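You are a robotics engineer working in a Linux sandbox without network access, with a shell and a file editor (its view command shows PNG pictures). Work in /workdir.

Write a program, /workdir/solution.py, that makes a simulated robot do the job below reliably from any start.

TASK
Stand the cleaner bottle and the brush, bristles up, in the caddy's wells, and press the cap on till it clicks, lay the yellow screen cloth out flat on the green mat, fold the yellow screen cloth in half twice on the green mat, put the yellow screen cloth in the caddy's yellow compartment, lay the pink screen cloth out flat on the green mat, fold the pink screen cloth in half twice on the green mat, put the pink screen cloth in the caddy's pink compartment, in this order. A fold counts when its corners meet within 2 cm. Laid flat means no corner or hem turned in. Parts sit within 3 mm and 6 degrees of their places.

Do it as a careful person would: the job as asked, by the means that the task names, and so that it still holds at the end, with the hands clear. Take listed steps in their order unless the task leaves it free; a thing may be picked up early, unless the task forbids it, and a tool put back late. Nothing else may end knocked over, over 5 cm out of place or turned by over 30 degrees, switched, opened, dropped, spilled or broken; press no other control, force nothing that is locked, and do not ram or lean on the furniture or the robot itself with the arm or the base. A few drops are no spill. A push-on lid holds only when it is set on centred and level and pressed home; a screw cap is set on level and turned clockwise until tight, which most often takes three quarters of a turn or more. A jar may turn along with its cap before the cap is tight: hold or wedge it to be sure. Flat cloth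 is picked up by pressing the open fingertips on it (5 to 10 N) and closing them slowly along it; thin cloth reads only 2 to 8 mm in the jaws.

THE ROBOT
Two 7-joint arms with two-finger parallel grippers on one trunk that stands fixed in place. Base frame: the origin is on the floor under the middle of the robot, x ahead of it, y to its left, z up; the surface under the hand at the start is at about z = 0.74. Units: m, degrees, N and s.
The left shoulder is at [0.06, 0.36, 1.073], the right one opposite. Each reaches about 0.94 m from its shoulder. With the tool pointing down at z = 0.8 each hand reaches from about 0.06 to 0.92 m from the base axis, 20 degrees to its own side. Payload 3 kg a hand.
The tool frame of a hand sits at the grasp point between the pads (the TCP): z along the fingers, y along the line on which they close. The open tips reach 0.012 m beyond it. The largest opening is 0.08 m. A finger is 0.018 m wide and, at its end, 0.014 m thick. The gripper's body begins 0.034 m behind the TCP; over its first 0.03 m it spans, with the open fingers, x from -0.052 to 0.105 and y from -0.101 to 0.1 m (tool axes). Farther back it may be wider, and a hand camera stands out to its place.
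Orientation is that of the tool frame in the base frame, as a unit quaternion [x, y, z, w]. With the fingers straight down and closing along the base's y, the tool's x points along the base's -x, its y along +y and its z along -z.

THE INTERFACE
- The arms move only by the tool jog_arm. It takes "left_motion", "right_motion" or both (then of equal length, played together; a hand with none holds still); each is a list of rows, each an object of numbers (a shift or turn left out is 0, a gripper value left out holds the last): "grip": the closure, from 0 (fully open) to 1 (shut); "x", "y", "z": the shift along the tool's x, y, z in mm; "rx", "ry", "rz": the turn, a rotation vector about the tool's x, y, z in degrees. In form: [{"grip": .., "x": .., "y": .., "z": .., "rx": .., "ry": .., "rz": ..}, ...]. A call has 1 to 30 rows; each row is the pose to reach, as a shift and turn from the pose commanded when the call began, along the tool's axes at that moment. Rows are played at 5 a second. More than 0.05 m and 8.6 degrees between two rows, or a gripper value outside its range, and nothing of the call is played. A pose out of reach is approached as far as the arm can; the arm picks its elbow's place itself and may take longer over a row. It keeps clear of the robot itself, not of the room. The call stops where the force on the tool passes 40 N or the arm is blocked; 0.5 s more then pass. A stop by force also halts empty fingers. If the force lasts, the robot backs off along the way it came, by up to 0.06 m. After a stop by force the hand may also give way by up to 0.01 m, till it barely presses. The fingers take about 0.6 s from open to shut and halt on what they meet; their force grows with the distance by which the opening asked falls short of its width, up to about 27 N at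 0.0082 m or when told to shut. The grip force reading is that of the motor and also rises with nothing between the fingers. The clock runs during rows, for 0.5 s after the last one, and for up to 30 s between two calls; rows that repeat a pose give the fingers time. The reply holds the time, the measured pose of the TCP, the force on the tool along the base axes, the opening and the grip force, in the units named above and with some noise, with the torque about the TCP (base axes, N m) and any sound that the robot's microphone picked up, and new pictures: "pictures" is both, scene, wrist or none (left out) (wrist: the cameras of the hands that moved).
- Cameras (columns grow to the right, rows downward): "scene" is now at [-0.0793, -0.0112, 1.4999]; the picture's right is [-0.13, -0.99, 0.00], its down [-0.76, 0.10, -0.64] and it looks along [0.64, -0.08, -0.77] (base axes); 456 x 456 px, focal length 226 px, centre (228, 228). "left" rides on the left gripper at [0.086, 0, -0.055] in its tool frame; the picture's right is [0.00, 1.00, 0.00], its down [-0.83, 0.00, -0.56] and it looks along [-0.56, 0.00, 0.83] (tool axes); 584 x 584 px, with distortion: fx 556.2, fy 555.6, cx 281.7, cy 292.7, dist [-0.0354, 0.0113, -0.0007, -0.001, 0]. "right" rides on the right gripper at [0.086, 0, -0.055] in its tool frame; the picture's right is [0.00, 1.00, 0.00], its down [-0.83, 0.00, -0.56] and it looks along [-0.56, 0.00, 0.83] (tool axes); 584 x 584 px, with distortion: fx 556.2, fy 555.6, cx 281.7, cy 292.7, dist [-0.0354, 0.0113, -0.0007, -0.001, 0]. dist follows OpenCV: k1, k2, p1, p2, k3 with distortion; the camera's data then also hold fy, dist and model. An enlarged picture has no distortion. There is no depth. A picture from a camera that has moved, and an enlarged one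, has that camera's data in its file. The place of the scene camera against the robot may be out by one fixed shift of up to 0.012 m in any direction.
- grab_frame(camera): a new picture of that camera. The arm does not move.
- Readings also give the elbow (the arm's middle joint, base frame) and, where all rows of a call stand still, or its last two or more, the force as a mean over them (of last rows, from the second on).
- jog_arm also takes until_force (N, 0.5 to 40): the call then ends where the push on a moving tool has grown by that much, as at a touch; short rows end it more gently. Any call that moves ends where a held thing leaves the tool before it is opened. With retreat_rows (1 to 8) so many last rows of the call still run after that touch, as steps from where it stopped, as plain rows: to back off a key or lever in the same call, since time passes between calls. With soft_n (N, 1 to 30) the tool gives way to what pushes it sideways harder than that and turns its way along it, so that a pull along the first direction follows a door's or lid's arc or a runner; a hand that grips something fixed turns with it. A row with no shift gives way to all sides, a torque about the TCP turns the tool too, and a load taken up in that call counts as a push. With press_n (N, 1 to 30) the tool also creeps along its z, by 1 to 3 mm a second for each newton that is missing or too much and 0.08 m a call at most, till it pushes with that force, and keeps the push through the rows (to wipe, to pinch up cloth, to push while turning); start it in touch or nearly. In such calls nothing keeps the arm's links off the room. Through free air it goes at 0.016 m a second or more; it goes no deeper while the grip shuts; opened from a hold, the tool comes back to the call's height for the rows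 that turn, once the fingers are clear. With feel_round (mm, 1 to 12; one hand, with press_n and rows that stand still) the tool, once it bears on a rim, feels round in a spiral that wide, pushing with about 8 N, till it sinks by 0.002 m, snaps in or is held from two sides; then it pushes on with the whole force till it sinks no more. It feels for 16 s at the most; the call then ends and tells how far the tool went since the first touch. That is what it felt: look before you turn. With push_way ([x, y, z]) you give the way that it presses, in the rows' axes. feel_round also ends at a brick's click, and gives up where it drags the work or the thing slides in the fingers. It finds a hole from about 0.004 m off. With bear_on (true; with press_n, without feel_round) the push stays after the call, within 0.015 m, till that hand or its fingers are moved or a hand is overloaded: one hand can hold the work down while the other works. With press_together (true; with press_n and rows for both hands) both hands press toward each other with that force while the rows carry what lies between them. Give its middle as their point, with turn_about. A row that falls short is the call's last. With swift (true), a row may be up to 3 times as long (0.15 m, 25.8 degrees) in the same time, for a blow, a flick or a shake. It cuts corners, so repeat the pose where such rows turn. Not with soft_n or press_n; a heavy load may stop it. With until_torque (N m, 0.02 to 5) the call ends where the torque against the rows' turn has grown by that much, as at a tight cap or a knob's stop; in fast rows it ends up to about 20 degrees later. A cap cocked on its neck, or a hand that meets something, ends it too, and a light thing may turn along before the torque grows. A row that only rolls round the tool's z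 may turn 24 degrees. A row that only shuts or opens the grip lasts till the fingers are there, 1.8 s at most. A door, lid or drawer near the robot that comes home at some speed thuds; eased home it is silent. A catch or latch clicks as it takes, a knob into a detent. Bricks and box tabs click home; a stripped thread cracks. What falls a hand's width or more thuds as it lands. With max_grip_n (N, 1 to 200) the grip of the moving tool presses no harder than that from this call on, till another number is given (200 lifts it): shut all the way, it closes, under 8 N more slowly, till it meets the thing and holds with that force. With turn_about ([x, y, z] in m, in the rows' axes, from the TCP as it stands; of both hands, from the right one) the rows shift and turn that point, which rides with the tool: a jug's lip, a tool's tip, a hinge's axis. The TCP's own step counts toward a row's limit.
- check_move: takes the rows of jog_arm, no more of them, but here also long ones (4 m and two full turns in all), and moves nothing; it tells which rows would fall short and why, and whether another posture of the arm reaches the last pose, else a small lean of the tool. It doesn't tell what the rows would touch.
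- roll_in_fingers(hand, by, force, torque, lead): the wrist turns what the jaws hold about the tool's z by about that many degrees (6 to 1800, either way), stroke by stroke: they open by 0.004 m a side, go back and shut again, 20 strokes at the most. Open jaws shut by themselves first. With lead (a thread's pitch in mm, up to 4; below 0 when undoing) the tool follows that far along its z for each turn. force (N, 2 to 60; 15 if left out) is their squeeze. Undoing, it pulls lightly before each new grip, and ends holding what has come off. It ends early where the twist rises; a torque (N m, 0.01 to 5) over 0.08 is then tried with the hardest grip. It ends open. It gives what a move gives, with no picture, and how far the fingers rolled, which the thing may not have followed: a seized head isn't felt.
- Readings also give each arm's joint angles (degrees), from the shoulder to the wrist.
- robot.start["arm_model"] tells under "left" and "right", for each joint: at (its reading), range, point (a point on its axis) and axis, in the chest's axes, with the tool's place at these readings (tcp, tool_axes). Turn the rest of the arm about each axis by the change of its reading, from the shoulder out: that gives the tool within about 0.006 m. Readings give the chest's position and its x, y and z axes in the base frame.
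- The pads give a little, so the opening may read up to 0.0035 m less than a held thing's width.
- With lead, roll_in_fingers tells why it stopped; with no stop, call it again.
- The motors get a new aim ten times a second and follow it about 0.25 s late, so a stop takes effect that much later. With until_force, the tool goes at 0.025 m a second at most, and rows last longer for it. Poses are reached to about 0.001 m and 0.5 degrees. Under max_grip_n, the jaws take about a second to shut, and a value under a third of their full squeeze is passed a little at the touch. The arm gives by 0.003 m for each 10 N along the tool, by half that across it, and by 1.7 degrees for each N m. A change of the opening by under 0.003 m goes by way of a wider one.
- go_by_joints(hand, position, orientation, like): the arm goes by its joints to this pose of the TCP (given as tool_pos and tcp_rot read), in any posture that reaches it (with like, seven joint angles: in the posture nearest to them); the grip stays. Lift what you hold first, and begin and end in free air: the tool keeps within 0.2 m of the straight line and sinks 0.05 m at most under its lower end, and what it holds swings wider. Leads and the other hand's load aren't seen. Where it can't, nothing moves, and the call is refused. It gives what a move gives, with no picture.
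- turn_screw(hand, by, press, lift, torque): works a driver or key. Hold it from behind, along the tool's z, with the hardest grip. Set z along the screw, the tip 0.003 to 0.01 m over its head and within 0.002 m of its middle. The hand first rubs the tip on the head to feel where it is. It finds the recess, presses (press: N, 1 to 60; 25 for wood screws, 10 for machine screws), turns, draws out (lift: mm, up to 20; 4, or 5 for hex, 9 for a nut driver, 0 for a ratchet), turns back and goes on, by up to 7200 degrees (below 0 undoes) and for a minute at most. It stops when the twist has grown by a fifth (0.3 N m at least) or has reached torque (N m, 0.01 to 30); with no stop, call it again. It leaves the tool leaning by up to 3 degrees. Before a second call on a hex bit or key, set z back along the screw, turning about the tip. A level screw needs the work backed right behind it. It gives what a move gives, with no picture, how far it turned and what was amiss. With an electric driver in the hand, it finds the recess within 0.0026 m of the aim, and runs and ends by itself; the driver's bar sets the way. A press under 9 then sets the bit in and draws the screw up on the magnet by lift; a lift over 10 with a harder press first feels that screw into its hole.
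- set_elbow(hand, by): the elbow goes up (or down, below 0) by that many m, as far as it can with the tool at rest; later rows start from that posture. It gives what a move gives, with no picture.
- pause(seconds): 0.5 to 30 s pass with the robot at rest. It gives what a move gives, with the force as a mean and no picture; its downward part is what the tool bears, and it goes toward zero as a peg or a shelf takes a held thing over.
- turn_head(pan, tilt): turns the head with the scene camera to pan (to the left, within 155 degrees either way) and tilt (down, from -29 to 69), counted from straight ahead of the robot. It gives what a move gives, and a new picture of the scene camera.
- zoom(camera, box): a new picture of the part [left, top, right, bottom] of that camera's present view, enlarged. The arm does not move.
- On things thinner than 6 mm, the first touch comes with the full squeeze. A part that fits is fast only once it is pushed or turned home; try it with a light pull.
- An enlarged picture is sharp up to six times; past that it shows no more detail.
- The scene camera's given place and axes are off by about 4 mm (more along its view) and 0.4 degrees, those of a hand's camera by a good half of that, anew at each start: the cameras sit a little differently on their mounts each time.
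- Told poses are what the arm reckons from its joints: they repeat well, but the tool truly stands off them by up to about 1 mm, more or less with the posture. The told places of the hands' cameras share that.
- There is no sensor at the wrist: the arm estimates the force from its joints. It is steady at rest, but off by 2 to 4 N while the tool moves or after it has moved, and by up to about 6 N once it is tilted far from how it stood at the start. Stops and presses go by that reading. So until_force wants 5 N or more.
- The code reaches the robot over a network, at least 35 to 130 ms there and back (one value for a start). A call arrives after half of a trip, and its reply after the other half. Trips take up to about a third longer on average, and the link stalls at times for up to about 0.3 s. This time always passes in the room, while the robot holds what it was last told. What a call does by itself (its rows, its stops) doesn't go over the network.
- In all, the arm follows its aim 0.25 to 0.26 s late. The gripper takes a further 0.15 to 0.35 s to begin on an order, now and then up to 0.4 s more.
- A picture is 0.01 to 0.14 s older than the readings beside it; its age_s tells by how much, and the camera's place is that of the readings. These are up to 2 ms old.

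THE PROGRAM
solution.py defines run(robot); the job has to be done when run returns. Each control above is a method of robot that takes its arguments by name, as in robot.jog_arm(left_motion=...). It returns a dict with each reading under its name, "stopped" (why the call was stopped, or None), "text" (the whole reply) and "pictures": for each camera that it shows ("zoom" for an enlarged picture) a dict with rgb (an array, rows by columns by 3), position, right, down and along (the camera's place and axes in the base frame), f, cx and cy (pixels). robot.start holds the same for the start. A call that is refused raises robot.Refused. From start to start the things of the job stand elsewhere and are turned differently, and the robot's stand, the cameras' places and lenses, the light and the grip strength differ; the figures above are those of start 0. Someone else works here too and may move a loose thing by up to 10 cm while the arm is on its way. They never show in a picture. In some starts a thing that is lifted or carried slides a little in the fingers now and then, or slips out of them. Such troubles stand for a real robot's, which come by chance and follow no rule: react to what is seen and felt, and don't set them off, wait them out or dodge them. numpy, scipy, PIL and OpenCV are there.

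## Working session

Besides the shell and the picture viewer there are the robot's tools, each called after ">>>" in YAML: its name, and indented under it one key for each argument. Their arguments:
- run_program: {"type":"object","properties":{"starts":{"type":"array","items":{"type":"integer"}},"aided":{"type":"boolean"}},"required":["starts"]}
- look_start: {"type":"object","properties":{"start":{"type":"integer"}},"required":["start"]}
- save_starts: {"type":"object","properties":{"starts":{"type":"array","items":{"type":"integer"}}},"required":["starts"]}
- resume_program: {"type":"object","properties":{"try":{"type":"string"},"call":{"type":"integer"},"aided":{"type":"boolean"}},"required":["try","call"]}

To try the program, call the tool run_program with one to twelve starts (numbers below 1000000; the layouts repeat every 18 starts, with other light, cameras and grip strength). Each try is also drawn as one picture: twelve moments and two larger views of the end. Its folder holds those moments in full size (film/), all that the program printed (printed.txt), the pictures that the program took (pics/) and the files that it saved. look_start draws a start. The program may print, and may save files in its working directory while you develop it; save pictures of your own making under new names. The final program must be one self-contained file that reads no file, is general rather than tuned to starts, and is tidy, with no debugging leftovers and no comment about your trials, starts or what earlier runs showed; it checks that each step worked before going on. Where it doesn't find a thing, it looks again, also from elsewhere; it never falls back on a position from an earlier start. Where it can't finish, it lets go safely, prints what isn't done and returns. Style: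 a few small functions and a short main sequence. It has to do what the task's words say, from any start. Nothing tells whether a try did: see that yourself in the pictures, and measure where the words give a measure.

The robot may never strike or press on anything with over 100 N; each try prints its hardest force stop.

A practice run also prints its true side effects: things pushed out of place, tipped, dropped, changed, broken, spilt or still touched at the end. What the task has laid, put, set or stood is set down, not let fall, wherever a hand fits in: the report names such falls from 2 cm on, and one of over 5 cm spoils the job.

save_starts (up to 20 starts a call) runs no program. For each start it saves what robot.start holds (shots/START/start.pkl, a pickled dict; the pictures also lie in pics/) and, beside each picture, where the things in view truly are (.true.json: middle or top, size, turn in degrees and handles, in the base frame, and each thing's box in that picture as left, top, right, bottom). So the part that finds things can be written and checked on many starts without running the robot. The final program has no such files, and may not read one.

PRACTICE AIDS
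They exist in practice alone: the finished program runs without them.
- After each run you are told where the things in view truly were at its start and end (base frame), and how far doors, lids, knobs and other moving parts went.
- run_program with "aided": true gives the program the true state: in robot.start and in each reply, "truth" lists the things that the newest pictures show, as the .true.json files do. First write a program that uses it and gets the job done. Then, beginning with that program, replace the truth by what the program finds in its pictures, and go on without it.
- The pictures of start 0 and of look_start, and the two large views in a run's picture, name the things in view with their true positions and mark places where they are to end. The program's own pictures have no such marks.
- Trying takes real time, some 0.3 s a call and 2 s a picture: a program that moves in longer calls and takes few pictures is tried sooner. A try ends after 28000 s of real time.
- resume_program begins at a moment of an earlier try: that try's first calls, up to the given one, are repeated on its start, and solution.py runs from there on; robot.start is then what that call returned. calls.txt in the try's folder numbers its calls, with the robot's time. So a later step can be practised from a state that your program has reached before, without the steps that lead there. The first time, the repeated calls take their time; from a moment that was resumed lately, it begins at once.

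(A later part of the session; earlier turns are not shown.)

```bash
cd /workdir; cat dev/core.py dev/cam.py dev/main.py dev/v0b.py
```

```text
from collections import namedtuple
from itertools import combinations, permutations, product

import numpy as np
import cv2
from scipy.ndimage import gaussian_filter1d, map_coordinates, maximum_filter1d
from scipy.optimize import minimize
from scipy.spatial.transform import Rotation as Rot

TABLE = 0.74
TOUCH = TABLE + 0.0125      # TCP height at which the fingertips meet the mat
SIDE = {'left': 1, 'right': -1}
KEEP = float('nan')
GIVE = 0.00035      # of a pressing arm, in m per N


class Failed(Exception):
    """A step that could not be done."""


def other_hand(hand):
    return 'left' if hand == 'right' else 'right'


def unit(v):
    return v / (np.linalg.norm(v, axis=-1, keepdims=True) + 1e-12)


def cross(a, b):
    return a[..., 0] * b[..., 1] - a[..., 1] * b[..., 0]


def perp(v):
    return np.array([-v[1], v[0]])


def heading(v):
    return np.degrees(np.arctan2(v[1], v[0]))


def towards(angle):
    return np.array([np.cos(np.radians(angle)), np.sin(np.radians(angle))])


def wrap(angle, middle=0.0, period=360.0):
    return (angle - middle + period / 2) % period - period / 2 + middle


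def dist(a, b):
    return float(np.linalg.norm(np.asarray(a)[:2] - np.asarray(b)[:2]))


def attitude(yaw, pitch=0.0, roll=0.0):
    """Fingers down, the hand camera looking towards yaw; pitch leans the hand over to the camera's side."""
    return Rot.from_euler('ZYX', [yaw, -pitch, roll], degrees=True) * Rot.from_quat([0, 1, 0, 0])


class Arms:
    """Moves the hands through poses (x, y, z, yaw, pitch, roll) in the base frame."""

    def __init__(self, robot):
        self.robot, self.state, self.sounds = robot, robot.start, ''
        self.aims = {hand: self.measured(hand) for hand in SIDE}

    def measured(self, hand):
        turn = Rot.from_quat(self.state[hand + '_tcp_rot']) * Rot.from_quat([0, 1, 0, 0]).inv()
        yaw, pitch, roll = turn.as_euler('ZYX', degrees=True)
        return np.array([*self.state[hand + '_tool_pos'], wrap(yaw, -80 * SIDE[hand]), -pitch, roll])

    def pose(self, hand):
        return self.aims[hand].copy()

    def width(self, hand):
        return self.state[hand + '_width']

    def play(self, paths, openings=None, **options):
        """One call through a pose a row. Rows count from the commanded pose, so that is kept track of."""
        for hand, path in paths.items():
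            origin, back = self.aims[hand][:3], attitude(*self.aims[hand][3:]).inv()
            steps = [(*back.apply(q[:3] - origin) * 1000, *(back * attitude(*q[3:])).as_rotvec(degrees=True)) for q in path]
            rows = options[hand + '_motion'] = [dict(zip(('x', 'y', 'z', 'rx', 'ry', 'rz'), map(float, s))) for s in steps]
            for row, opening in zip(rows, (openings or {}).get(hand, ())):
                row.update({} if opening is None else {'grip': float(np.clip(1 - opening / 0.08, 0, 1))})
        self.state = self.robot.jog_arm(**{name: value for name, value in options.items() if value is not None})
        self.sounds += str(self.state.get('heard') or '')
        for hand in SIDE:
            aim, now = np.array(paths[hand][-1] if hand in paths else self.aims[hand]), self.measured(hand)
            if 'press_n' in options or options.get('pictures') or hand not in paths:
                aim[:3] = now[:3] - (0, 0, GIVE * options.get('press_n', 0) * (hand in paths))
            astray = np.linalg.norm(aim[:3] - now[:3]) > 0.009 or abs(aim[3:] - now[3:]).max() > 2
            self.aims[hand] = now if astray or self.state['stopped'] and hand in paths else aim
        return self.state

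    def move(self, goals, speed=0.23, smooth=1, opening=None, pictures=None, **options):
        """goals: hand -> waypoints, KEEP or a missing value holding the last. smooth averages rows against swinging."""
        ways, most = {}, max(map(len, goals.values()))
        for hand, points in goals.items():
            way = [self.pose(hand)]
            for point in [*points, *[()] * (most - len(points))]:
                q = np.r_[point, [KEEP] * (6 - len(point))]
                way.append(np.where(np.isnan(q), way[-1], q))
            ways[hand] = np.array(way)
        steps = [np.diff(way, axis=0) for way in ways.values()]
        seconds = np.max([np.maximum(np.linalg.norm(d[:, :3], axis=1) / speed, np.linalg.norm(d[:, 3:], axis=1) / 38)
                          for d in steps], axis=0)
        knots = np.r_[0, np.cumsum(seconds + 1e-6)]
        times = np.linspace(0, knots[-1], int(np.ceil(knots[-1] / 0.2)) + 1)[1:]
        paths, still = {}, 2 if pictures else 0
        for hand, way in ways.items():
            path = np.array([np.interp(times, knots, column) for column in way.T]).T
            path = np.vstack([way[:1]] * (smooth - 1) + [path] + [way[-1:]] * (smooth - 1 + still))
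            paths[hand] = np.array([path[i:i + smooth].mean(axis=0) for i in range(len(path) - smooth + 1)])
        count = len(times) + smooth - 1 + still
        for first in range(0, count, 30):
            reply = self.play({hand: path[first:first + 30] for hand, path in paths.items()}, dict.fromkeys(paths, [opening] * 30),
                              pictures=pictures if first + 30 >= count else None, **options)
            if reply['stopped']:
                break
        return reply

    def is_at(self, hand, pose):
        off = np.nan_to_num(self.pose(hand)[:len(pose)] - pose)
        return np.linalg.norm(off[:3]) < 0.006 and all(abs(off[3:]) < 4)

    def go(self, poses, **options):
        """Takes the hands to their poses, one after the other if they get in each other's way. True if they are there."""
        self.move({hand: [pose] for hand, pose in poses.items()}, **options)
        for hand in [*poses, *poses]:
            if not self.is_at(hand, poses[hand]):
                self.move({hand: [poses[hand]]}, **options)
        return all(self.is_at(hand, pose) for hand, pose in poses.items())


# ---------------------------------------------------------------- pictures

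def axes(pic):
    return np.array([pic['right'], pic['down'], pic['along']])


def lens(pic):
    matrix = np.array([[pic['f'], 0, pic['cx'] - 0.5], [0, pic.get('fy') or pic['f'], pic['cy'] - 0.5], [0, 0, 1]])
    return matrix, np.array(pic['dist'] if pic.get('dist') is not None else [0] * 5, float)


def project(pic, points):
    """Pixels of points of the base frame; those far outside the view are put just outside it."""
    local = (np.reshape(points, (-1, 3)) - pic['position']) @ axes(pic).T
    flat = np.clip(local[:, :2] / np.maximum(local[:, 2:], 1e-3), -1.5, 1.5)
    return cv2.projectPoints(np.c_[flat, np.ones(len(flat))], np.zeros(3), np.zeros(3), *lens(pic))[0][:, 0]


def on_plane(pic, pixels, z):
    flat = cv2.undistortPoints(np.reshape(pixels, (-1, 1, 2)).astype(float), *lens(pic))[:, 0]
    rays = np.c_[flat, np.ones(len(flat))] @ axes(pic)
    return (pic['position'] + rays * (z - pic['position'][2]) / rays[:, 2:])[:, :2]


class Plan:
    """A picture redrawn as seen from straight above, true to scale at height z; rows run along x, columns along y."""

    def __init__(self, pic, centre, half, z=TABLE, step=0.001):
        self.origin, self.step = np.asarray(centre[:2]) - half, step
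        size = int(2 * half / step)
        coarse = np.arange(0, size + 8, 8) * step
        grid = np.stack(np.meshgrid(coarse + self.origin[0], coarse + self.origin[1], z, indexing='ij'), axis=-1)
        pixels = project(pic, grid).reshape(len(coarse), len(coarse), 2).astype(np.float32)
        pixels = cv2.warpAffine(pixels, np.eye(2, 3) * 8, (size, size))
        self.rgb = cv2.remap(pic['rgb'], pixels, None, cv2.INTER_LINEAR)

    def points(self, pixels):
        return np.reshape(pixels, (-1, 2))[:, ::-1] * self.step + self.origin

    def pixels(self, points):
        return np.round((np.reshape(points, (-1, 2)) - self.origin) / self.step)[:, ::-1].astype(np.int32)

    def outlines(self, mask):
        """The outlines of a mask, the largest first."""
        found = cv2.findContours(mask, cv2.RETR_EXTERNAL, cv2.CHAIN_APPROX_NONE)[0]
        return [self.points(c) for c in sorted(found, key=cv2.contourArea, reverse=True)]


def colour(rgb, name):
    r, g, b = cv2.split(cv2.GaussianBlur(rgb.astype(np.float32), (0, 0), 0.9) + 1)
    rg, rb, bg = (r - g) / (r + g), (r - b) / (r + b), (b - g) / (b + g)
    mask = {'yellow': (rg > -0.06) & (rg < 0.2) & (rb > 0.16) & (bg < -0.11) & (r > 25),
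            'pink': (rg > 0.09) & (bg > -0.04) & (r > 25),
            'wood': (rg > 0.08) & (rg < 0.22) & (bg < -0.08) & (bg > -0.3) & (r > 25) & (r < 165),
            'green': (rg < -0.1) & (bg < -0.02),
            'blue': (rb < -0.15) & (bg > 0.07)}[name]
    return mask.astype(np.uint8)


def disc(size):
    return cv2.getStructuringElement(cv2.MORPH_ELLIPSE, (size, size))


def mat_marks(plan):
    """The mat's ruling with the shading taken out, and where the bare mat is."""
    grey = np.log(plan.rgb.astype(np.float32) @ [0.5, 0.3, 0.2] + 8)
    marks = cv2.GaussianBlur(grey, (0, 0), 1.3) - cv2.GaussianBlur(grey, (0, 0), 5)
    bare = cv2.erode(colour(cv2.medianBlur(plan.rgb, 7), 'green'), np.ones((41, 41), np.uint8))
    return np.clip(100 + marks * 1000, 0, 255).astype(np.uint8), bare


def mount_effect(pic, points):
    """How points seen on the table shift with a shift and a turn of the camera along its own axes."""
    rays = np.c_[points, np.full(len(points), TABLE)] - pic['position']
    moves = np.concatenate([np.tile(axes(pic), (len(rays), 1, 1)), np.cross(axes(pic), rays[:, None])], axis=1)
    return (moves - rays[:, None] * moves[..., 2:] / rays[:, None, 2:])[..., :2].transpose(0, 2, 1)


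def mount_errors(views, centre):
    """The errors of the hand cameras' mounts that make all views (hand, picture) of the mat agree."""
    plans = [Plan(pic, centre, 0.25) for _, pic in views]
    marks = [mat_marks(plan) for plan in plans]
    effects, misses = [np.zeros((0, 12))], [np.zeros(0)]
    for i, j in combinations(range(len(views)), 2):
        first = cv2.goodFeaturesToTrack(marks[i][0], 40, 0.1, 30, mask=marks[i][1] & marks[j][1], blockSize=9)
        if first is None:
            continue
        second = cv2.calcOpticalFlowPyrLK(marks[i][0], marks[j][0], first, None, winSize=(25, 25), maxLevel=1)[0]
        a, b = plans[i].points(first), plans[j].points(second)
        effect = np.zeros((len(a), 2, 2, 6))
        effect[:, :, int(views[i][0] == 'right')] += mount_effect(views[i][1], a)
        effect[:, :, int(views[j][0] == 'right')] -= mount_effect(views[j][1], b)
        effects.append(effect.reshape(-1, 12))
        misses.append((b - a).ravel())
    spread = np.tile(np.repeat([0.002, 0.004], 3), 2)
    effect, miss = np.vstack(effects) * spread, np.concatenate(misses)
    errors = np.zeros(12)
    for scale in (0.004, 0.002, 0.001, 0.0007):
        weight = 1 / (1 + ((effect @ errors - miss) / scale) ** 2) / 0.002 ** 2
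        errors = np.linalg.solve(effect.T * weight @ effect + np.eye(12), effect.T * weight @ miss)
    return dict(zip(SIDE, (errors * spread).reshape(2, 6)))


def corrected(pic, error):
    turned = Rot.from_rotvec(error[3:] @ axes(pic)).apply(axes(pic))
    return {**pic, 'position': pic['position'] + error[:3] @ axes(pic), **dict(zip(('right', 'down', 'along'), turned))}


# ---------------------------------------------------------------- the job

def put_away_cloths(bench, name, waiting=None):
    bench.other = waiting and move_aside(bench, waiting)
    put_away(bench, name)


def run(robot):
    robot = Logged(robot)
    vary(robot)
    bench = Bench(robot)
    steps = [('finding the mat and the caddy', Bench.find_bearings),
             ('standing the bottle in its well', stand_in_well, BOTTLE),
             ('standing the brush in its well', stand_in_well, BRUSH),
             ('pressing the cap on', press_cap_on),
             ('folding the yellow cloth and putting it away', put_away_cloths, 'yellow', 'pink'),
             ('folding the pink cloth and putting it away', put_away_cloths, 'pink')]
    try:
        while steps:
            _, step, *arguments = steps[0]
            step(bench, *arguments)
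            note(bench, 'DONE', steps[0][0][:24], round(bench.state['time']))
            dump(bench)
            steps.pop(0)
    except (Failed, robot.Refused) as trouble:
        print(f'Stopped: {trouble}. Not done:', '; '.join(step[0] for step in steps))
        if len(steps) < 3:
            let_down(bench)
    show(bench, {}, 'end')
    bench.move({hand: [(KEEP, KEEP, max(bench.pose(hand)[2], 1.0))] for hand in SIDE}, opening=0.08)

def vary(robot):
    P.update(cap=760, snaps=1, skip=('down', 'up', 'over', 'laid'), attempts=6, lift=0.035, slot=0.01, rel2=0.012, op2=0.03, pin=0.023, curl=0.008, pf=6,
             draw=dict(lift=[0.03, 0.04], rel2=[0.012, 0.006]))
```

```bash
cd /workdir; cat dev/skills.py | head -290
```

```text
# ---------------------------------------------------------------- the work place

SHOULDER = {hand: np.array([0.06, 0.36 * side, 1.073]) for hand, side in SIDE.items()}
TILT = 21       # of the fingers that set a hem down
ELBOW_UP = [10, 10, 0, 125, 0, 55, -80]     # joint angles


def view_pose(centre, height, yaw, pitch=-30):
    """The hand pose whose camera looks at a point of the table from that height."""
    turn = attitude(yaw, pitch)
    along = turn.apply([-0.56, 0, 0.83])
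    camera = np.array([*centre[:2], TABLE]) + along * height / along[2]
    return (*(camera - turn.apply([0.086, 0, -0.055])), yaw, pitch, 0)


def strain(hand, place):
    """By how much a pose, or a place on the table, lies beyond the reach of a hand."""
    pose = np.r_[place, (0, 0, TOUCH, 0, 0, 0)[len(place):]]
    axis = attitude(*pose[3:]).apply(UP) if pose[4:].any() else -UP
    wrist = pose[:3] - 0.207 * axis - SHOULDER[hand]
    stretch = np.hypot(np.linalg.norm(np.cross(wrist, axis)) - 0.088, wrist @ axis) - 0.711
    return max(stretch, 0.24 - dist(pose, SHOULDER[hand]), 0.27 - pose[0])


def in_reach(hand, place):
    return strain(hand, place) < 0


def pair(middle, angle, gap, z, pitch=0):
    """Poses of two hands side by side, cameras outward, the pair facing angle."""
    return {hand: (*(middle + side * towards(angle + 90) * gap / 2), z, angle - 90 * side, pitch, 0)
            for hand, side in SIDE.items()}


def leaning(poses, ahead, roll):
    """The same poses with the fingers pointing that many degrees ahead."""
    return {hand: (*pose[:5], roll * np.sign(towards(pose[3] + 90) @ ahead)) for hand, pose in poses.items()}


def in_turn(*pairs):
    return {hand: [poses[hand] for poses in pairs] for hand in SIDE}


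def pair_angle(left, right):
    return wrap(heading(np.subtract(left[:2], right[:2])) - 90)


def lean(gap):
    """Hands that work close together lean apart."""
    return float(np.clip((0.16 - gap) * 250, 0, 15))


class Bench(Arms):
    """The arms together with what has been found out about the work place."""

    def __init__(self, robot):
        super().__init__(robot)
        self.errors = {}        # of the hand cameras' mounts
        self.mat = None         # near edge, far edge, left edge
        self.caddy = None       # x, y, and the heading from the yellow to the pink compartment
        self.places = {}        # where each part and cloth was last seen or put
        self.other = None       # outline of the cloth that waits its turn

    def picture(self, hand):
        return corrected(self.state['pictures'][hand], self.errors.get(hand, np.zeros(6)))

    def calibrate(self, centre):
        views = []
        for turn, height, pitch in ((50, 0.3, 0), (0, 0.47, -8), (-50, 0.3, 0)):
            self.move({hand: [view_pose(centre, height, turn - 90 * side, pitch)] for hand, side in SIDE.items()},
                      smooth=2, opening=0.08, pictures='wrist')
            views += [(hand, self.state['pictures'][hand]) for hand in SIDE]
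        self.errors = mount_errors(views, centre)

    def find_bearings(self):
        """Finds the mat and the caddy with the head's camera, then more closely with those of the hands."""
        pic = self.state['pictures']['scene']
        for pan in (0, -25, 25, None):
            self.mat = mat_bounds(pic, (0.65, 0), 0.75)
            self.caddy, match = caddy_pose(pic, (0.65, -0.15), 0.5)
            if self.mat is not None and match > 0.25:
                break
            if pan is None:
                raise Failed('the mat and the caddy are not to be seen')
            self.move({hand: [(0.45, 0.6 * side, 1.1)] for hand, side in SIDE.items()})
            pic = self.robot.turn_head(pan=pan, tilt=48)['pictures']['scene']
        near, right, left = self.room()
        for name in COMPARTMENTS:
            ring = self.outline_in(pic, name, (near + 0.2, left))
            self.places[name] = np.array([near + 0.2, left]) if ring is None else ring.mean(axis=0)
        self.calibrate(np.array([near + 0.15, right + 0.14]))
        end = ((self.mat[0] + self.mat[1]) / 2, self.mat[2] - 0.2)
        self.move({'left': [view_pose(end, 0.6, -90)], 'right': [self.rest_pose('right')]}, pictures='wrist')
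        closer = mat_bounds(self.picture('left'), end, 0.33)
        if closer is not None:
            self.mat = np.where(abs(closer - self.mat) < 0.04, closer, self.mat)

    def look_at_caddy(self, *first_view):
        """Finds the caddy anew with the right hand's camera from (height, yaw, pitch), and gives the picture."""
        self.untwist()
        self.park('left')
        for view in (first_view, (0.58, 90, -10), (0.58, 45, -10)):
            self.move({'right': [view_pose(self.caddy, *view)]}, opening=0.08, pictures='wrist')
            pic = self.picture('right')
            caddy, match = caddy_pose(pic, self.caddy, 0.3)
            if match > 0.4:
                self.caddy = caddy
                return pic
        raise Failed('the caddy is not to be seen')

    def well(self, part):
        return in_caddy(self.caddy, part.well)

    def caddy_corners(self, margin=0.0):
        return in_caddy(self.caddy, rectangle((0, 0), 0.195 + margin, 0.128 + margin))

    def room(self):
        """The free part of the mat: its near, right and left bounds."""
        return max(self.mat[0] + 0.02, 0.38), self.caddy_corners()[:, 1].max() + 0.04, self.mat[2] - 0.16

    def placed(self, figure):
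        """The shift that brings a figure into the free part of the mat, as near to both arms as may be."""
        near, right, left = self.room()
        low, high = np.min(figure, axis=0), np.max(figure, axis=0)
        return np.array([near - low[0], max(right - low[1], min(-(low[1] + high[1]) / 2, left - high[1]))])

    def rest_pose(self, hand):
        y = self.room()[1] - 0.2 if hand == 'right' else max(self.room()[1] + 0.35, 0.3)
        return (0.53, y, 1.03, -90 * SIDE[hand], 0, 0)

    def park(self, hand):
        if not self.is_at(hand, self.rest_pose(hand)):
            self.move({hand: [self.rest_pose(hand)]})

    def untwist(self):
        """Sets right an empty arm whose elbow has wandered aside, before it meets a joint's limit or the other arm."""
        for hand in SIDE:
            joints, pose = self.state[hand + '_joint angles'], self.rest_pose(hand)
            if abs(joints[2]) > 25 or joints[3] < 20:
                self.move({hand: [(KEEP, KEEP, max(self.pose(hand)[2], 1.0))]})
                try:
                    self.state = self.robot.go_by_joints(hand=hand, position=[float(v) for v in pose[:3]], like=ELBOW_UP,
                                                         orientation=attitude(*pose[3:]).as_quat().tolist())
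                except self.robot.Refused as why:
                    note(self, 'REFUSED', hand, joints, why)
                self.aims[hand] = self.measured(hand)

    def outline_in(self, pic, name, centre):
        """The largest outline of a colour on the mat to the left of the caddy."""
        self.plan = plan = Plan(pic, centre, 0.36, TABLE + 0.002)
        bounds = [(self.mat[0] - 0.03, self.caddy[1]), (self.mat[1] + 0.1, self.mat[2] + 0.03)]
        within = cv2.rectangle(np.zeros(plan.rgb.shape[:2], np.uint8), *plan.pixels(bounds).tolist(), 1, -1)
        cv2.fillPoly(within, [plan.pixels(self.caddy_corners(-0.005))], 0)
        return largest(plan, cv2.morphologyEx(colour(plan.rgb, name), cv2.MORPH_CLOSE, np.ones((3, 3), np.uint8)) & within)

    def cloth_outline(self, name, centre, height):
        """The cloth's outline as the left hand's camera sees it from above, and whether it is seen whole."""
        views = [view_pose(centre + 0.1 * height * towards(yaw), height, yaw) for yaw in (-90, -115, -140, -165)]
        self.untwist()
        self.move({'left': [min(views, key=lambda view: max(strain('left', view), -0.04))], 'right': [self.rest_pose('right')]},
                  opening=0.08, pictures='wrist')
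        pic = self.picture('left')
        ring = self.outline_in(pic, name, centre)
        if ring is None:
            return None, False
        u, v = project(pic, np.c_[ring, np.full(len(ring), TABLE)]).T
        across = abs(u - pic['cx'])
        return ring, not np.any((across > 274) | (v < 6) | (v > 576) | ((v > 420) & (across > 188)))

    def find_cloth(self, name, height=0.52):
        """The cloth's outline, looked for where it should be and then all over the mat. None if it is not there."""
        near, right, left = self.room()
        others = [np.array([x, y]) for y in (left, right + 0.1) for x in (near + 0.28, near + 0.1)]
        centre = self.places[name]
        for _ in range(7):
            ring, whole = self.cloth_outline(name, np.array([np.clip(centre[0], 0.42, 0.74), centre[1]]), height)
            if whole or ring is None and not others:
                break
            centre, height = others.pop(0) if ring is None else (ring.min(axis=0) + ring.max(axis=0)) / 2, 0.58
        if ring is not None:
            self.places[name] = ring.mean(axis=0)
            seen(self, name, ring)
        return ring

    def cloth_in_caddy(self, name):
        plan = Plan(self.look_at_caddy(0.47, 90, -26), self.caddy, 0.28, FLOOR + 0.004)
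        within = cv2.fillPoly(np.zeros(plan.rgb.shape[:2], np.uint8), [plan.pixels(self.caddy_corners(0.03))], 1)
        ring = largest(plan, cv2.morphologyEx(colour(plan.rgb, name) & within, cv2.MORPH_OPEN, disc(19)))
        seen(self, name, ring, plan)
        return ring

    def on_mat(self, points, margin):
        return all(self.mat[0] - margin < x < self.mat[1] + margin and y < self.mat[2] + margin for x, y in points)

    def can_pinch(self, hand, spot):
        fingers = [spot.at + towards(spot.across) * offset for offset in (-0.04, 0, 0.04)]
        blocks = [self.caddy_corners(0.008)] + ([] if self.other is None else [self.other])
        return (in_reach(hand, spot.at) and in_reach(hand, spot.at + spot.shift) and self.on_mat(fingers, 0.014)
                and all(depth_in(block, finger) < -0.012 for block in blocks for finger in fingers))

    def can_hold(self, spots):
        left, right = spots['left'].at, spots['right'].at
        angle, gap = pair_angle(left, right), dist(left, right)
        yaws = [wrap(spots[hand].across + 90, angle - 90 * side, 180) for hand, side in SIDE.items()]
        twist = max(abs(yaw - angle + 90 * side) for yaw, side in zip(yaws, SIDE.values()))
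        return (abs(angle) < (62 if gap > 0.2 else 50) and gap > 0.095 + 0.002 * twist
                and all(abs(yaw + 80 * side) < 90 for yaw, side in zip(yaws, SIDE.values()))
                and all(self.can_pinch(hand, spot) for hand, spot in spots.items()))


# ---------------------------------------------------------------- handling cloth

def wobbling(path):
    """The path with a slight turn in every other row: a row without any motion would wait for the fingers."""
    path = np.array(path)
    path[-2::-2, 3] += 0.6
    return path


def slide(bench, shifts, last, step, force):
    """Presses the fingertips on the cloth and takes them to another opening in steps, each hand shifting along."""
    ends = {hand: bench.pose(hand)[:2] + shift for hand, shift in shifts.items()}
    for _ in range(3):
        firsts = {hand: bench.width(hand) for hand in shifts}
        counts = {hand: int(max(abs(last - firsts[hand]) / step, dist(end, bench.pose(hand)) / 0.02) + 0.5) for hand, end in ends.items()}
        rows = np.arange(-5, max(counts.values()) + 2)
        paths, openings = {}, {}
        for hand, end in ends.items():
            pose, parts = bench.pose(hand), np.clip(rows / max(counts[hand], 1), 0, 1)
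            path = np.array([[*(pose[:2] + part * (end - pose[:2])), *pose[2:]] for part in parts])
            paths[hand] = wobbling(path) if dist(end, pose) < 0.001 * counts[hand] else path
            openings[hand] = [None] * 5 + list(np.linspace(firsts[hand], last, counts[hand] + 1)[1:])
        reply = bench.play(paths, openings, press_n=force, max_grip_n=200)
        if not reply['stopped'] or all(abs(bench.width(hand) - last) < 0.005 for hand in shifts):
            break


def squeeze(bench, hands, rise, ease=0.003):
    """Eases the fingertips off the mat, shuts them and lifts. Cloth that is squeezed and pressed at once rears up."""
    eased = {hand: np.r_[bench.pose(hand)[:2], bench.measured(hand)[2] + ease, bench.pose(hand)[3:]] for hand in hands}
    paths = {hand: [pose + (0, 0, rise * part, 0, 0, 0) for part in (0, 0, 0, 0.3, 1)] for hand, pose in eased.items()}
    for openings in ([None, 0], [0], [0]):
        if not bench.play(paths, dict.fromkeys(hands, openings), max_grip_n=P['grip'])['stopped']:
            break


def holding(bench, hands):
    return [hand for hand in hands if bench.width(hand) > 0.0009]


def hover(bench, spots, span):
    """Brings the open hands over their spots. True if they get there."""
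    angle, pitch = 0, 0
    if len(spots) == 2:
        angle, pitch = pair_angle(spots['left'].at, spots['right'].at), lean(dist(spots['left'].at, spots['right'].at))
    for hand in set(SIDE) - set(spots):
        bench.park(hand)
    yaws = {hand: wrap(spot.across + 90, angle - (90 if len(spots) == 2 else 80) * SIDE[hand], 180) for hand, spot in spots.items()}
    return bench.go({hand: (*spot.at, TOUCH + 0.07, yaws[hand], pitch, 0) for hand, spot in spots.items()}, opening=span, max_grip_n=200)


def pinch(bench, spots, span=SPAN, force=7, rise=0.025, step=0.008, ajar=0.013):
    """Presses the open fingertips on the cloth, closes them slowly and lifts a little. True if every hand has cloth."""
    bench.move({hand: [(*spot.at, TOUCH + 0.008)] for hand, spot in spots.items()}, speed=0.16)
    slide(bench, {hand: spot.shift * (1 - ajar / span) for hand, spot in spots.items()}, ajar, step, force)
    squeeze(bench, spots, rise)
    return len(holding(bench, spots)) == len(spots)


def smooth_out(bench, shifts, span, force):
    """Opens the fingers while they press on the cloth, which spreads what they had pinched up, and lifts them."""
    slide(bench, shifts, span, span / 5, force)
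    bench.move({hand: [(KEEP, KEEP, TOUCH + 0.08)] for hand in shifts})


def put_back(bench, spots, span=SPAN):
    if all(dist(bench.pose(hand), spot.at + spot.shift) < 0.02 and bench.pose(hand)[2] < TOUCH + 0.05
           for hand, spot in spots.items()):
        bench.move({hand: [(KEEP, KEEP, TOUCH + 0.005)] for hand in spots}, speed=0.08)
        smooth_out(bench, {hand: -spot.shift for hand, spot in spots.items()}, span, 7)


def let_down(bench):
    """Sets down the cloth that still hangs from a hand, and gives its new middle."""
    near, right, left = bench.room()
    hands = holding(bench, [hand for hand in SIDE if bench.width(hand) < 0.03])
    if len(hands) == 2:
        bench.move({'right': [()]}, opening=0.06)
```

```bash
cd /workdir; cat dev/skills.py | tail -n +291
```

```text
    for hand in hands[:1]:
        other = other_hand(hand)
        x, y = near + 0.12, right + (0.34 if hand == 'left' else 0.06)
        bench.move({hand: [(KEEP, KEEP, 1.1), (x, y - 0.25 * SIDE[hand], 1.1), (x, y, TOUCH + 0.012)],
                    other: [(KEEP, KEEP, 1.1), bench.rest_pose(other), ()]}, smooth=3)
        bench.move({hand: [()]}, opening=0.06)
        bench.move({hand: [(KEEP, KEEP, TOUCH + 0.08)]})
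    return np.array([near + 0.12, right + 0.2])


def drag_out(bench, ring, first, last, skip=0):
    """Lifts the cloth by one tip and draws it along the mat from first to last. Gives its new middle."""
    middle = ring.mean(axis=0)
    ranked = sorted(tips(ring), key=lambda tip: (dist(tip.at, last) < 0.09) - tip.corner - 4 * dist(tip.at, middle))
    spots = [spot for tip in ranked for spot in tip_spots(tip)] + [edge_spot(ring, i) for i in range(0, len(ring), 20)]
    choices = [(hand, spot) for hand in SIDE for spot in spots if bench.can_pinch(hand, spot)]
    if not choices:
        raise Failed('no part of the cloth can be reached')
    hand, spot = choices[skip % len(choices)]
    show(bench, {hand: spot}, 'drag')
    if not (hover(bench, {hand: spot}, SPAN) and pinch(bench, {hand: spot})):
        note(bench, 'MISS', bench.width(hand))
        put_back(bench, {hand: spot})
        return None
    if hand == 'right':
        return let_down(bench)
    over = middle if in_reach(hand, middle) else spot.at
    bench.move({hand: [(*over, 1.0), (*over, 1.16), (*first, 1.16, -90)]}, smooth=4)
    bench.move({hand: [(*(first + 0.36 * (last - first)), 1.04), (*(first + 0.87 * (last - first)), 0.81),
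                       (*last, TOUCH + 0.01)]}, speed=0.19, smooth=3)
    bench.move({hand: [()]}, opening=0.06)
    bench.move({hand: [(KEEP, KEEP, TOUCH + 0.08)]})
    return (first + last) / 2


def pair_on(point, end, ahead, angle, gap):
    """The poses of both hands at a point (distance to go, height, roll) of a straight course."""
    return leaning(pair(end - ahead * point[0], angle, gap, point[1], lean(gap)), ahead, point[2])


def along(course, *line):
    return in_turn(*[pair_on(point, *line) for point in course])


def over_edge(bench, end, top, length):
    """A course that lets a hanging cloth down in front of the table and draws it over the edge, that length below the hands.

    The edge strokes layers together and turns out corners that are tucked under.
    """
    edge = end[0] - bench.mat[0] + 0.023
    arc = [(edge - length * np.cos(rise), TABLE + length * np.sin(rise), -12 * rise + 5) for rise in (1.2, 0.8, 0.4)]
    return [(edge + 0.035, top, -20), (edge + 0.035, TABLE + length, -20), *arc]


def lay_course(bench, hold, gap, top):
    """Where a held cloth is laid: the pair's angle, the way of the drag, its length and end, and the cloth's middle."""
    held = pair_angle(hold.spots['left'].at, hold.spots['right'].at)
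    way = -1 if hold.body is None or hold.body @ towards(held) > 0 else 1
    side = SIDE.get(hold.corner_hand, 1)
    courses = []
    for angle in (35 * side, 0) if hold.corner_hand and hold.length < 0.17 else (0,):
        ahead, across = way * towards(angle), side * towards(angle + 90)
        if hold.body is None:
            figure = [across * (gap / 2 + 0.03), -across * (gap / 2 + 0.03), ahead * 0.08, -ahead * 0.22]
        else:
            corner = across * (gap / 2 + 0.014) + ahead * 0.085
            figure = [corner - a * across - b * ahead for a in (0, min(gap + 0.07, SIZE)) for b in (0, SIZE)]
        end = bench.placed(figure)
        runs = [run for run in np.arange(0.1, top - TABLE, 0.01)
                if all(in_reach(hand, pose) for hand, pose in pair(end - ahead * run, angle, gap, top).items())]
        runs *= all(in_reach(hand, pose) for hand, pose in pair(end + ahead * 0.04, angle, gap, TOUCH).items())
        courses.append((angle, ahead, max(runs, default=0.1), end, end + (np.min(figure, axis=0) + np.max(figure, axis=0)) / 2))
    return max(courses, key=lambda course: min(course[2], 0.27))


def spread(bench, hold, span):
    """Lifts the cloth in two hands, pulls it taut and lays it down with its body trailing. Gives its new middle."""
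    spots = {hand: widened(spot, span) for hand, spot in hold.spots.items()}
    if not (hover(bench, spots, span) and pinch(bench, spots, span)):
        note(bench, 'MISS', bench.width('left'), bench.width('right'))
        put_back(bench, spots, span)
        return None
    left, right = bench.pose('left')[:2], bench.pose('right')[:2]
    gap, top = dist(left, right), 1.04 if hold.length > 0.22 and hold.body is not None else 1.1
    angle, ahead, run, end, middle = lay_course(bench, hold, max(gap, hold.length), top)
    course = [(run, top, 0), (0.66 * run, TABLE + 0.72 * (top - TABLE), 0), (0.08, 0.81, TILT)]
    if ahead[0] > 0.99:
        course = over_edge(bench, end, top, 0.19)
    lifted = pair((left + right) / 2 + (0 if hold.body is None else 0.1 * hold.body), pair_angle(left, right), gap, 1.025, lean(gap))
    bench.move({hand: [lifted[hand], *poses] for hand, poses in along(course[:1], end, ahead, angle, gap).items()}, smooth=4)
    if len(holding(bench, SIDE)) == 2:
        bench.move(along(course[:1], end, ahead, angle, max(gap, hold.length) + 0.05), speed=0.025, until_force=5)
    note(bench, 'gap', round(gap, 3), round(dist(bench.pose('left'), bench.pose('right')), 3), 'run', round(run, 2), bench.width('left'), bench.width('right'))
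    gap = dist(bench.pose('left'), bench.pose('right'))
    if len(holding(bench, SIDE)) == 2:
        bench.move(along(course + [(0.03, TOUCH + 0.028, TILT), (0, TOUCH + 0.028, TILT)], end, ahead, angle, gap), speed=0.16, smooth=4)
    if len(holding(bench, SIDE)) < 2:
        note(bench, 'LOST', bench.width('left'), bench.width('right'))
        return let_down(bench)
    bench.move(along([(0, TOUCH + 0.005, TILT), (-0.003, TOUCH + 0.002, 0)], end, ahead, angle, gap), speed=0.04)
    note(bench, 'down', bench.pose('left')[:2].round(3).tolist(), bench.pose('right')[:2].round(3).tolist(), ahead.round(2).tolist())
    smooth_out(bench, dict.fromkeys(SIDE, ahead * 0.05), 0.08, 5)
    return middle


def nip(bench, at, yaw, span, shift, roll=0):
    """A pinch of the right hand, which leans away from the caddy's wells. True if it has cloth."""
    above = (*at, TOUCH + 0.14, yaw, -12, roll)
    bench.park('left')
    if not bench.go({'right': above}, opening=span, max_grip_n=200):
        return False
    bench.move({'right': [(*at, TOUCH + 0.014)]})
    slide(bench, {'right': shift}, 0.012, 0.004, 5)
    squeeze(bench, ['right'], 0.004, 0.002)
    return bool(holding(bench, ['right']))


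def fetch_back(bench, name):
    """Takes a cloth out of the caddy and lays it on the mat."""
    for attempt in range(4):
        ring = bench.cloth_in_caddy(name)
        if ring is None:
            return
        show(bench, {}, 'fetch')
        places = [in_caddy(bench.caddy, np.add(middle, offset)) for middle in COMPARTMENTS.values()
                  for offset in product((-0.035, 0, 0.035), (0, 0.03, 0.06))]
        at = sorted(places, key=lambda place: -depth_in(ring, place))[attempt]
        if nip(bench, at, bench.caddy[2] + 90, 0.06, np.zeros(2)):
            bench.places[name] = let_down(bench)
            return
        bench.move({'right': [(KEEP, KEEP, TOUCH + 0.14)]})


def on_the_mat(bench, name):
    """The cloth's outline on the mat; it is fetched if it lies in the caddy."""
    ring = bench.find_cloth(name)
    if ring is None:
        fetch_back(bench, name)
        ring = bench.find_cloth(name)
    if ring is None:
        raise Failed(f'the {name} cloth is not to be found')
    return ring


def turn_on_mat(bench, ring, angle):
    """Turns the cloth about its middle under the open fingertips and shifts it within reach. Gives its new middle."""
    middle = centre_of(ring)
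    turned = (ring - middle) @ np.array([towards(angle), towards(angle + 90)])
    goal = bench.placed(turned)
    pivot = np.maximum(goal, (goal[0], bench.room()[1] + np.linalg.norm(turned, axis=1).max() - 0.04))
    bench.park('right')
    if bench.go({'left': (*middle, TOUCH + 0.07, -85 - angle / 2, 0, 0)}, opening=0.08):
        bench.move({'left': [(KEEP, KEEP, TOUCH + 0.008)]}, speed=0.16)
        bench.play({'left': [bench.pose('left')] * 5}, press_n=5)
        bench.move({'left': [pivot, (*pivot, KEEP, -85 + angle / 2), goal]}, speed=0.08, press_n=5)
        bench.move({'left': [(KEEP, KEEP, TOUCH + 0.08)]})
    return goal


def nearly_open(ring):
    return area(ring) > 0.85 * SIZE ** 2


def ranked_holds(ring, crosswise, tried):
    """All ways to take the cloth in two hands, the best first. tried: the way into the cloth from a hem that was of no use."""
    def rated(hold):
        if hold.body is None:
            return hold
        share = 0.4 * nearly_open(ring) if hold.body @ tried > 0.7 else 1
        return hold._replace(worth=hold.worth * share * (0.92 - 0.08 * hold.body[0]))
    found = tips(ring)
    holds = map(rated, [*corner_holds(ring, found), *hem_holds(ring, found), *(cross_holds(ring, found) if crosswise else ())])
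    return sorted((hold for hold in holds if hold.worth > 0.1), key=lambda hold: -hold.worth)


def is_handy(bench, ring, hold):
    """Whether the hands get at a hold. A cloth that is nearly open is taken by its far hem, to go over the table's edge."""
    return bench.can_hold(hold.spots) and not (nearly_open(ring) and (hold.body is None or hold.body[0] > 0))


def worth_turning(ring, best, handy):
    """Whether a hem that the hands can't get at promises much more than the best one that they can."""
    return (best.body is not None and best.worth > max(0.55, 1.3 * handy[0].worth if handy else 0)
            and depth_in(ring, centre_of(ring)) > 0.055 and in_reach('left', centre_of(ring)))


def lay_flat(bench, name):
    """Opens the cloth out step by step until it lies flat where it can be folded. Gives its corners."""
    misses, stalls, widest, crosswise, turned, laid = 0, 0, 0, True, False, np.zeros(2)
    for _ in range(P['rounds']):
        ring = on_the_mat(bench, name)
        corners = corners_of(ring)
        if has_shape(ring, SIZE, SIZE, 0.011, 0.011) and bench.on_mat(corners, 0.004) and first_creases(bench, corners):
            return corners
        if area(ring) > widest + 0.002:
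            stalls, widest = 0, area(ring)
        elif not misses and not turned:
            stalls += 1
        holds = ranked_holds(ring, crosswise, laid * (stalls > 0)) if misses < 4 and stalls < 4 else []
        handy = [hold for hold in holds if is_handy(bench, ring, hold)]
        turned = bool(holds) and not turned and worth_turning(ring, holds[0], handy)
        if turned:
            show(bench, holds[0].spots, f'turn{-heading(-holds[0].body):.0f}')
            bench.places[name], laid = turn_on_mat(bench, ring, -heading(-holds[0].body)), np.zeros(2)
            continue
        handy = handy or [hold for hold in holds if bench.can_hold(hold.spots)]
        if handy:
            hold = handy[min(misses // 2, len(handy) - 1)]
            show(bench, hold.spots, f'{"x" if hold.body is None else "h" if hold.corner_hand else "c"}{hold.worth:.1f}' + ('' if hold.body is None else 'NF'[int(hold.body[0] < 0)]))
            middle = spread(bench, hold, SPAN + 0.014 * (misses % 2))
            laid = np.zeros(2) if hold.body is None or middle is None else np.array([np.sign(hold.body[0]), 0])
        else:
            near, right, left = bench.room()
            first = np.array([near + 0.1, max(right + 0.02, -0.16)])
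            middle = drag_out(bench, ring, first, np.array([near + 0.1, min(first[1] + 0.42, left + 0.08)]), misses)
            widest = 0
        misses = misses + 1 if middle is None else 0
        if middle is not None:
            bench.places[name], crosswise = middle, not handy or hold.body is not None
    raise Failed(f'the {name} cloth does not come to lie flat')


def move_aside(bench, name):
    """Gathers the cloth that has to wait at the mat's far left if it is in the other's way."""
    near, right, left = bench.room()
    x, y = min(bench.mat[1] - 0.1, 0.8), bench.mat[2] - 0.085
    for attempt in range(3):
        ring = on_the_mat(bench, name)
        if attempt == 2 or not np.any((ring[:, 0] < near + 0.33) & (ring[:, 1] < min(right + 0.38, left - 0.04))):
            break
        if drag_out(bench, ring, np.array([x - 0.08, y]), np.array([x + 0.02, y]), attempt) is not None:
            bench.places[name] = np.array([x - 0.04, y])
    show(bench, {}, 'aside')
    return ring
```

```bash
cd /workdir; cat dev/fold.py
```

```text
# ---------------------------------------------------------------- folding and putting away

# The ways in which the creases are laid: both hands get at the first fold's middle line, and the right one at the second's crease
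FIRST_FOLD, SECOND_FOLD = -45, 35

# The fingers' course over a crease that is pressed down: the distance to go until its place, the TCP's height, the roll
IRONING = [(-0.008, TOUCH + 0.025, 0), (-0.022, TOUCH + 0.006, 0), (-0.024, TOUCH + 0.003, 0), (-0.024, TOUCH + 0.02, 0)]

# The right hand's course over a wall of the caddy: how far beyond the wall, the TCP's height, the roll
OVER_WALL = ((0.029, 0.94, -35), (0.019, 0.902, -35), (-0.036, 0.885, -30), (-0.096, 0.84, -20), (-0.131, 0.8, -8),
             (-0.144, 0.77, 0), (-0.156, 0.764, 0))


def middle_line(corners, side):
    """Pinches at the middles of a side and of the one opposite."""
    a, b = ((corners[k] + corners[(k + 1) % 4]) / 2 for k in (side, side + 2))
    return by_hand(*[Spot(end + way * 0.016, heading(way) + 90, np.zeros(2))
                     for end, way in ((a, unit(b - a)), (b, unit(a - b)))])


def first_creases(bench, corners):
    """The middle lines of a flat cloth that the hands can take, the handier one first."""
    lines = [middle_line(corners, side) for side in (0, 1)]
    return sorted(filter(bench.can_hold, lines), key=lambda spots: abs(pair_angle(spots['left'].at, spots['right'].at)))


def fold_course(bench, gap, angle):
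    """Pairs of poses that draw a doubled cloth over the table's edge and on in a bend by that angle; and where they end."""
    ahead, turns = towards(angle), np.linspace(0, angle, 4)
    bend = [np.sign(angle) * 0.17 * (towards(90) - towards(turn + 90)) for turn in turns]
    end = bend[-1] + ahead * 0.045
    shift = bench.placed([end + ahead * 0.08] + [point + across * side * (gap / 2 + 0.016) for side in (1, -1) for point, across in
                                                 (((-0.057, 0), towards(90)), (end + ahead * 0.03, perp(ahead)), (end - ahead * 0.135, perp(ahead)))])
    pairs = [pair_on(point, shift, towards(0), 0, gap) for point in over_edge(bench, shift, 0.92, 0.105)[:-1]]
    pairs += [pair(shift + point, turn, gap, TABLE + 0.072, lean(gap)) for point, turn in zip(bend, turns)]
    return pairs + [pair(shift + end, angle, gap, TOUCH + (0.012 if angle < 0 else P['rel2']), lean(gap))], shift + end


def fold(bench, name, angle):
    """Lifts the cloth by the middle line in the hands, so that it hangs double, and lays it down aslant. True if it stays held."""
    left, right = bench.pose('left')[:2], bench.pose('right')[:2]
    gap, ahead = dist(left, right), towards(angle)
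    pairs, end = fold_course(bench, gap, angle)
    note(bench, 'held', bench.width('left'), bench.width('right'), angle)
    bench.move(in_turn(pair((left + right) / 2, pair_angle(left, right), gap, 0.92, lean(gap)), pairs[0]), speed=0.12, smooth=4)
    now(bench, 'hang')
    if len(holding(bench, SIDE)) == 2:
        bench.move(in_turn(*pairs[1:]), speed=0.1, smooth=4)
    if len(holding(bench, SIDE)) < 2:
        note(bench, 'LOST', bench.width('left'), bench.width('right'))
        bench.places[name] = let_down(bench)
        return False
    now(bench, 'set')
    if angle == FIRST_FOLD:
        bench.move({hand: [()] for hand in SIDE}, opening=0.03)
        bench.move(along([(0, TOUCH + 0.035, 0)], end, ahead, angle, gap), speed=0.08)
        bench.move({hand: [()] for hand in SIDE}, opening=0.001)
        bench.move(along(IRONING, end, ahead, angle, gap), speed=0.04)
    bench.move({hand: [()] for hand in SIDE}, opening=0.02 if angle == FIRST_FOLD else P['op2'])
    bench.move({hand: [(KEEP, KEEP, TOUCH + 0.08)] for hand in SIDE}, speed=0.12)
    bench.places[name] = end - ahead * 0.045
    return True


def pinch_crease(bench, spots, least):
    """Pinches up a ridge along a middle line. True if the fingers stand apart by the least for all its layers."""
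    pinch(bench, spots, 0.06, P['force'], 0.005, 0.005)
    if all(least < bench.width(hand) < 0.009 for hand in spots):
        return True
    note(bench, 'MISS', *[bench.width(hand) for hand in spots])
    put_back(bench, spots, 0.06)
    return False


def take_doubled(bench, spots):
    """Takes both layers of a doubled cloth by its middle line. True if both hands have them.

    Only at the crease do the layers rise together, so the right hand pinches there and lifts them into a ridge.
    The left one closes loosely round that ridge and follows it out to the open hem.
    """
    draw(bench)
    if not (hover(bench, spots, 0.06) and pinch_crease(bench, {'right': spots['right']}, 0.0033)):
        return False
    crease, hem, low, pitch = spots['right'].at, spots['left'].at, TOUCH + 0.007, bench.pose('left')[4]
    inner = crease + 0.085 * unit(hem - crease)
    bench.move({'right': [(KEEP, KEEP, TOUCH + P['lift'], KEEP, 18)],
                'left': [(*inner, TOUCH + 0.05, KEEP, 15), (*inner, low)]}, speed=0.06)
    snap(bench, 'left', f"l{P['lift'] * 1000:.0f}")
    bench.move({'left': [()]}, opening=P['slot'])
    bench.move({'right': [(KEEP, KEEP, low + 0.004, KEEP, pitch)], 'left': [(*hem, low, KEEP, pitch)]}, speed=0.04)
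    bench.move({'left': [()]}, opening=0, max_grip_n=P['grip'])
    snap(bench, 'left', f"w{bench.width('left') * 1000:.1f}")
    if 0.0038 < bench.width('left') < 0.009:
        return True
    note(bench, 'MISS', bench.width('left'), bench.width('right'))
    put_back(bench, spots, 0.07)
    return False


def fold_in_half(bench, name, corners):
    """Folds a flat cloth. Gives the corners of the doubled cloth."""
    spots = first_creases(bench, corners)[0]
    show(bench, spots, 'fold1')
    if hover(bench, spots, 0.06) and pinch_crease(bench, spots, 0.0009) and fold(bench, name, FIRST_FOLD):
        ring = bench.find_cloth(name, 0.45)
        if has_shape(ring, SIZE / 2, SIZE, 0.005):
            return corners_of(ring)
    return None


def fold_again(bench, name, corners):
    """Folds a doubled cloth. Gives the corners of the packet."""
    for _ in range(5):
        spots = middle_line(corners, int(np.argmax(side_lengths(corners)[:2])))
        if not bench.can_hold(spots):
            break
        show(bench, spots, 'fold2')
        laid = take_doubled(bench, spots) and fold(bench, name, SECOND_FOLD)
        ring = bench.find_cloth(name, 0.45)
        if laid and has_shape(ring, SIZE / 2, SIZE / 2, 0.012):
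            return quad(ring)
        if not has_shape(ring, SIZE / 2, SIZE, 0.013):
            break
        corners = corners_of(ring)
    return None


def grip_crease(bench, edge, inward):
    """Draws the packet's top layer back with one fingertip, which curls the crease up, and closes the other on that.

    True if all four layers are held.
    """
    span = P['pin'] + 0.016
    above = (*(edge + inward * (P['pin'] - span / 2)), TOUCH + 0.06, wrap(heading(inward) + 90, 45), -12, 0)
    bench.park('left')
    if not bench.go({'right': above}, opening=span, max_grip_n=200):
        return False
    bench.move({'right': [(KEEP, KEEP, TOUCH + 0.012)]}, speed=0.1)
    bench.play({'right': [bench.pose('right')] * 6}, press_n=P['pf'])
    bench.move({'right': [bench.pose('right')[:2] + inward * P['curl']]}, speed=0.01, press_n=P['pf'])
    snap(bench, 'right', f"curl{P['curl'] * 1000:.0f}")
    slide(bench, {'right': inward * (span - 0.012) / 2}, 0.012, 0.004, P['pf'])
    squeeze(bench, ['right'], 0.002, 0.002)
    snap(bench, 'right', f"w{bench.width('right') * 1000:.1f}"); now(bench, 'shut')
    note(bench, 'packet', bench.width('right'))
    if 0.0043 < bench.width('right') < 0.0085:
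        return True
    bench.move({'right': [()]}, opening=0.03)
    bench.move({'right': [(KEEP, KEEP, TOUCH + 0.08)]})
    return False


def take_packet(bench, name, corners):
    """Takes the folded cloth by the middle of its last crease and lifts it till it hangs. True if it is held."""
    for _ in range(3):
        a, b = max(zip(corners, np.roll(corners, -1, axis=0)), key=lambda side: sum(side) @ towards(SECOND_FOLD))
        middle, inward = (a + b) / 2, perp(unit(b - a))
        show(bench, {}, 'take')
        if grip_crease(bench, middle, inward):
            bench.move({'right': [(*(middle + inward * 0.07), 0.85, KEEP, KEEP, 0), (*(middle + inward * 0.12), 0.94)]}, speed=0.1, smooth=3)
            return bool(holding(bench, ['right']))
        ring = bench.find_cloth(name, 0.45)
        if not has_shape(ring, SIZE / 2, SIZE / 2, 0.012):
            break
        corners = quad(ring)
    return False


def lay_in(bench, name):
    """Draws the hanging packet over the far wall of its compartment and lays it down. The rim strokes its layers together."""
    wall, angle = in_caddy(bench.caddy, np.add(COMPARTMENTS[name], (0.096, 0.005))), bench.caddy[2]
    course = [(*(wall + towards(angle) * beyond), z, angle + 90, -12, roll) for beyond, z, roll in OVER_WALL]
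    bench.move({'right': course[:1]}, speed=0.12, smooth=4)
    now(bench, 'over')
    note(bench, 'over', bench.width('right'), round(dist(bench.pose('right'), course[0]), 3))
    bench.move({'right': course[1:]}, speed=0.08, smooth=3)
    snap(bench, 'right', 'laid'); now(bench, 'laid')
    bench.move({'right': [()]}, opening=0.02)
    bench.move({'right': [(KEEP, KEEP, 0.9)]})


def stow(bench, name, corners):
    """Puts the packet into its compartment. True if it is seen there, still folded."""
    if not take_packet(bench, name, corners):
        return False
    lay_in(bench, name)
    ring = bench.cloth_in_caddy(name)
    show(bench, {}, 'stowed'); now(bench, 'stowed')
    walls = in_caddy(bench.caddy, rectangle(COMPARTMENTS[name], 0.104, 0.102))
    if ring is not None and 0.19 < area(ring) / SIZE ** 2 < 0.36 and all(depth_in(walls, point) > 0 for point in ring):
        return True
    fetch_back(bench, name)
    return False


def put_away(bench, name):
    """Lays a cloth flat, folds it twice and stows it. After a step that went wrong it begins anew."""
    for _ in range(P['attempts']):
        corners = lay_flat(bench, name)
        for step in (fold_in_half, fold_again):
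            corners = None if corners is None else step(bench, name, corners)
        if corners is not None and stow(bench, name, corners):
            return
    raise Failed(f'the {name} cloth does not stay neatly folded')
```

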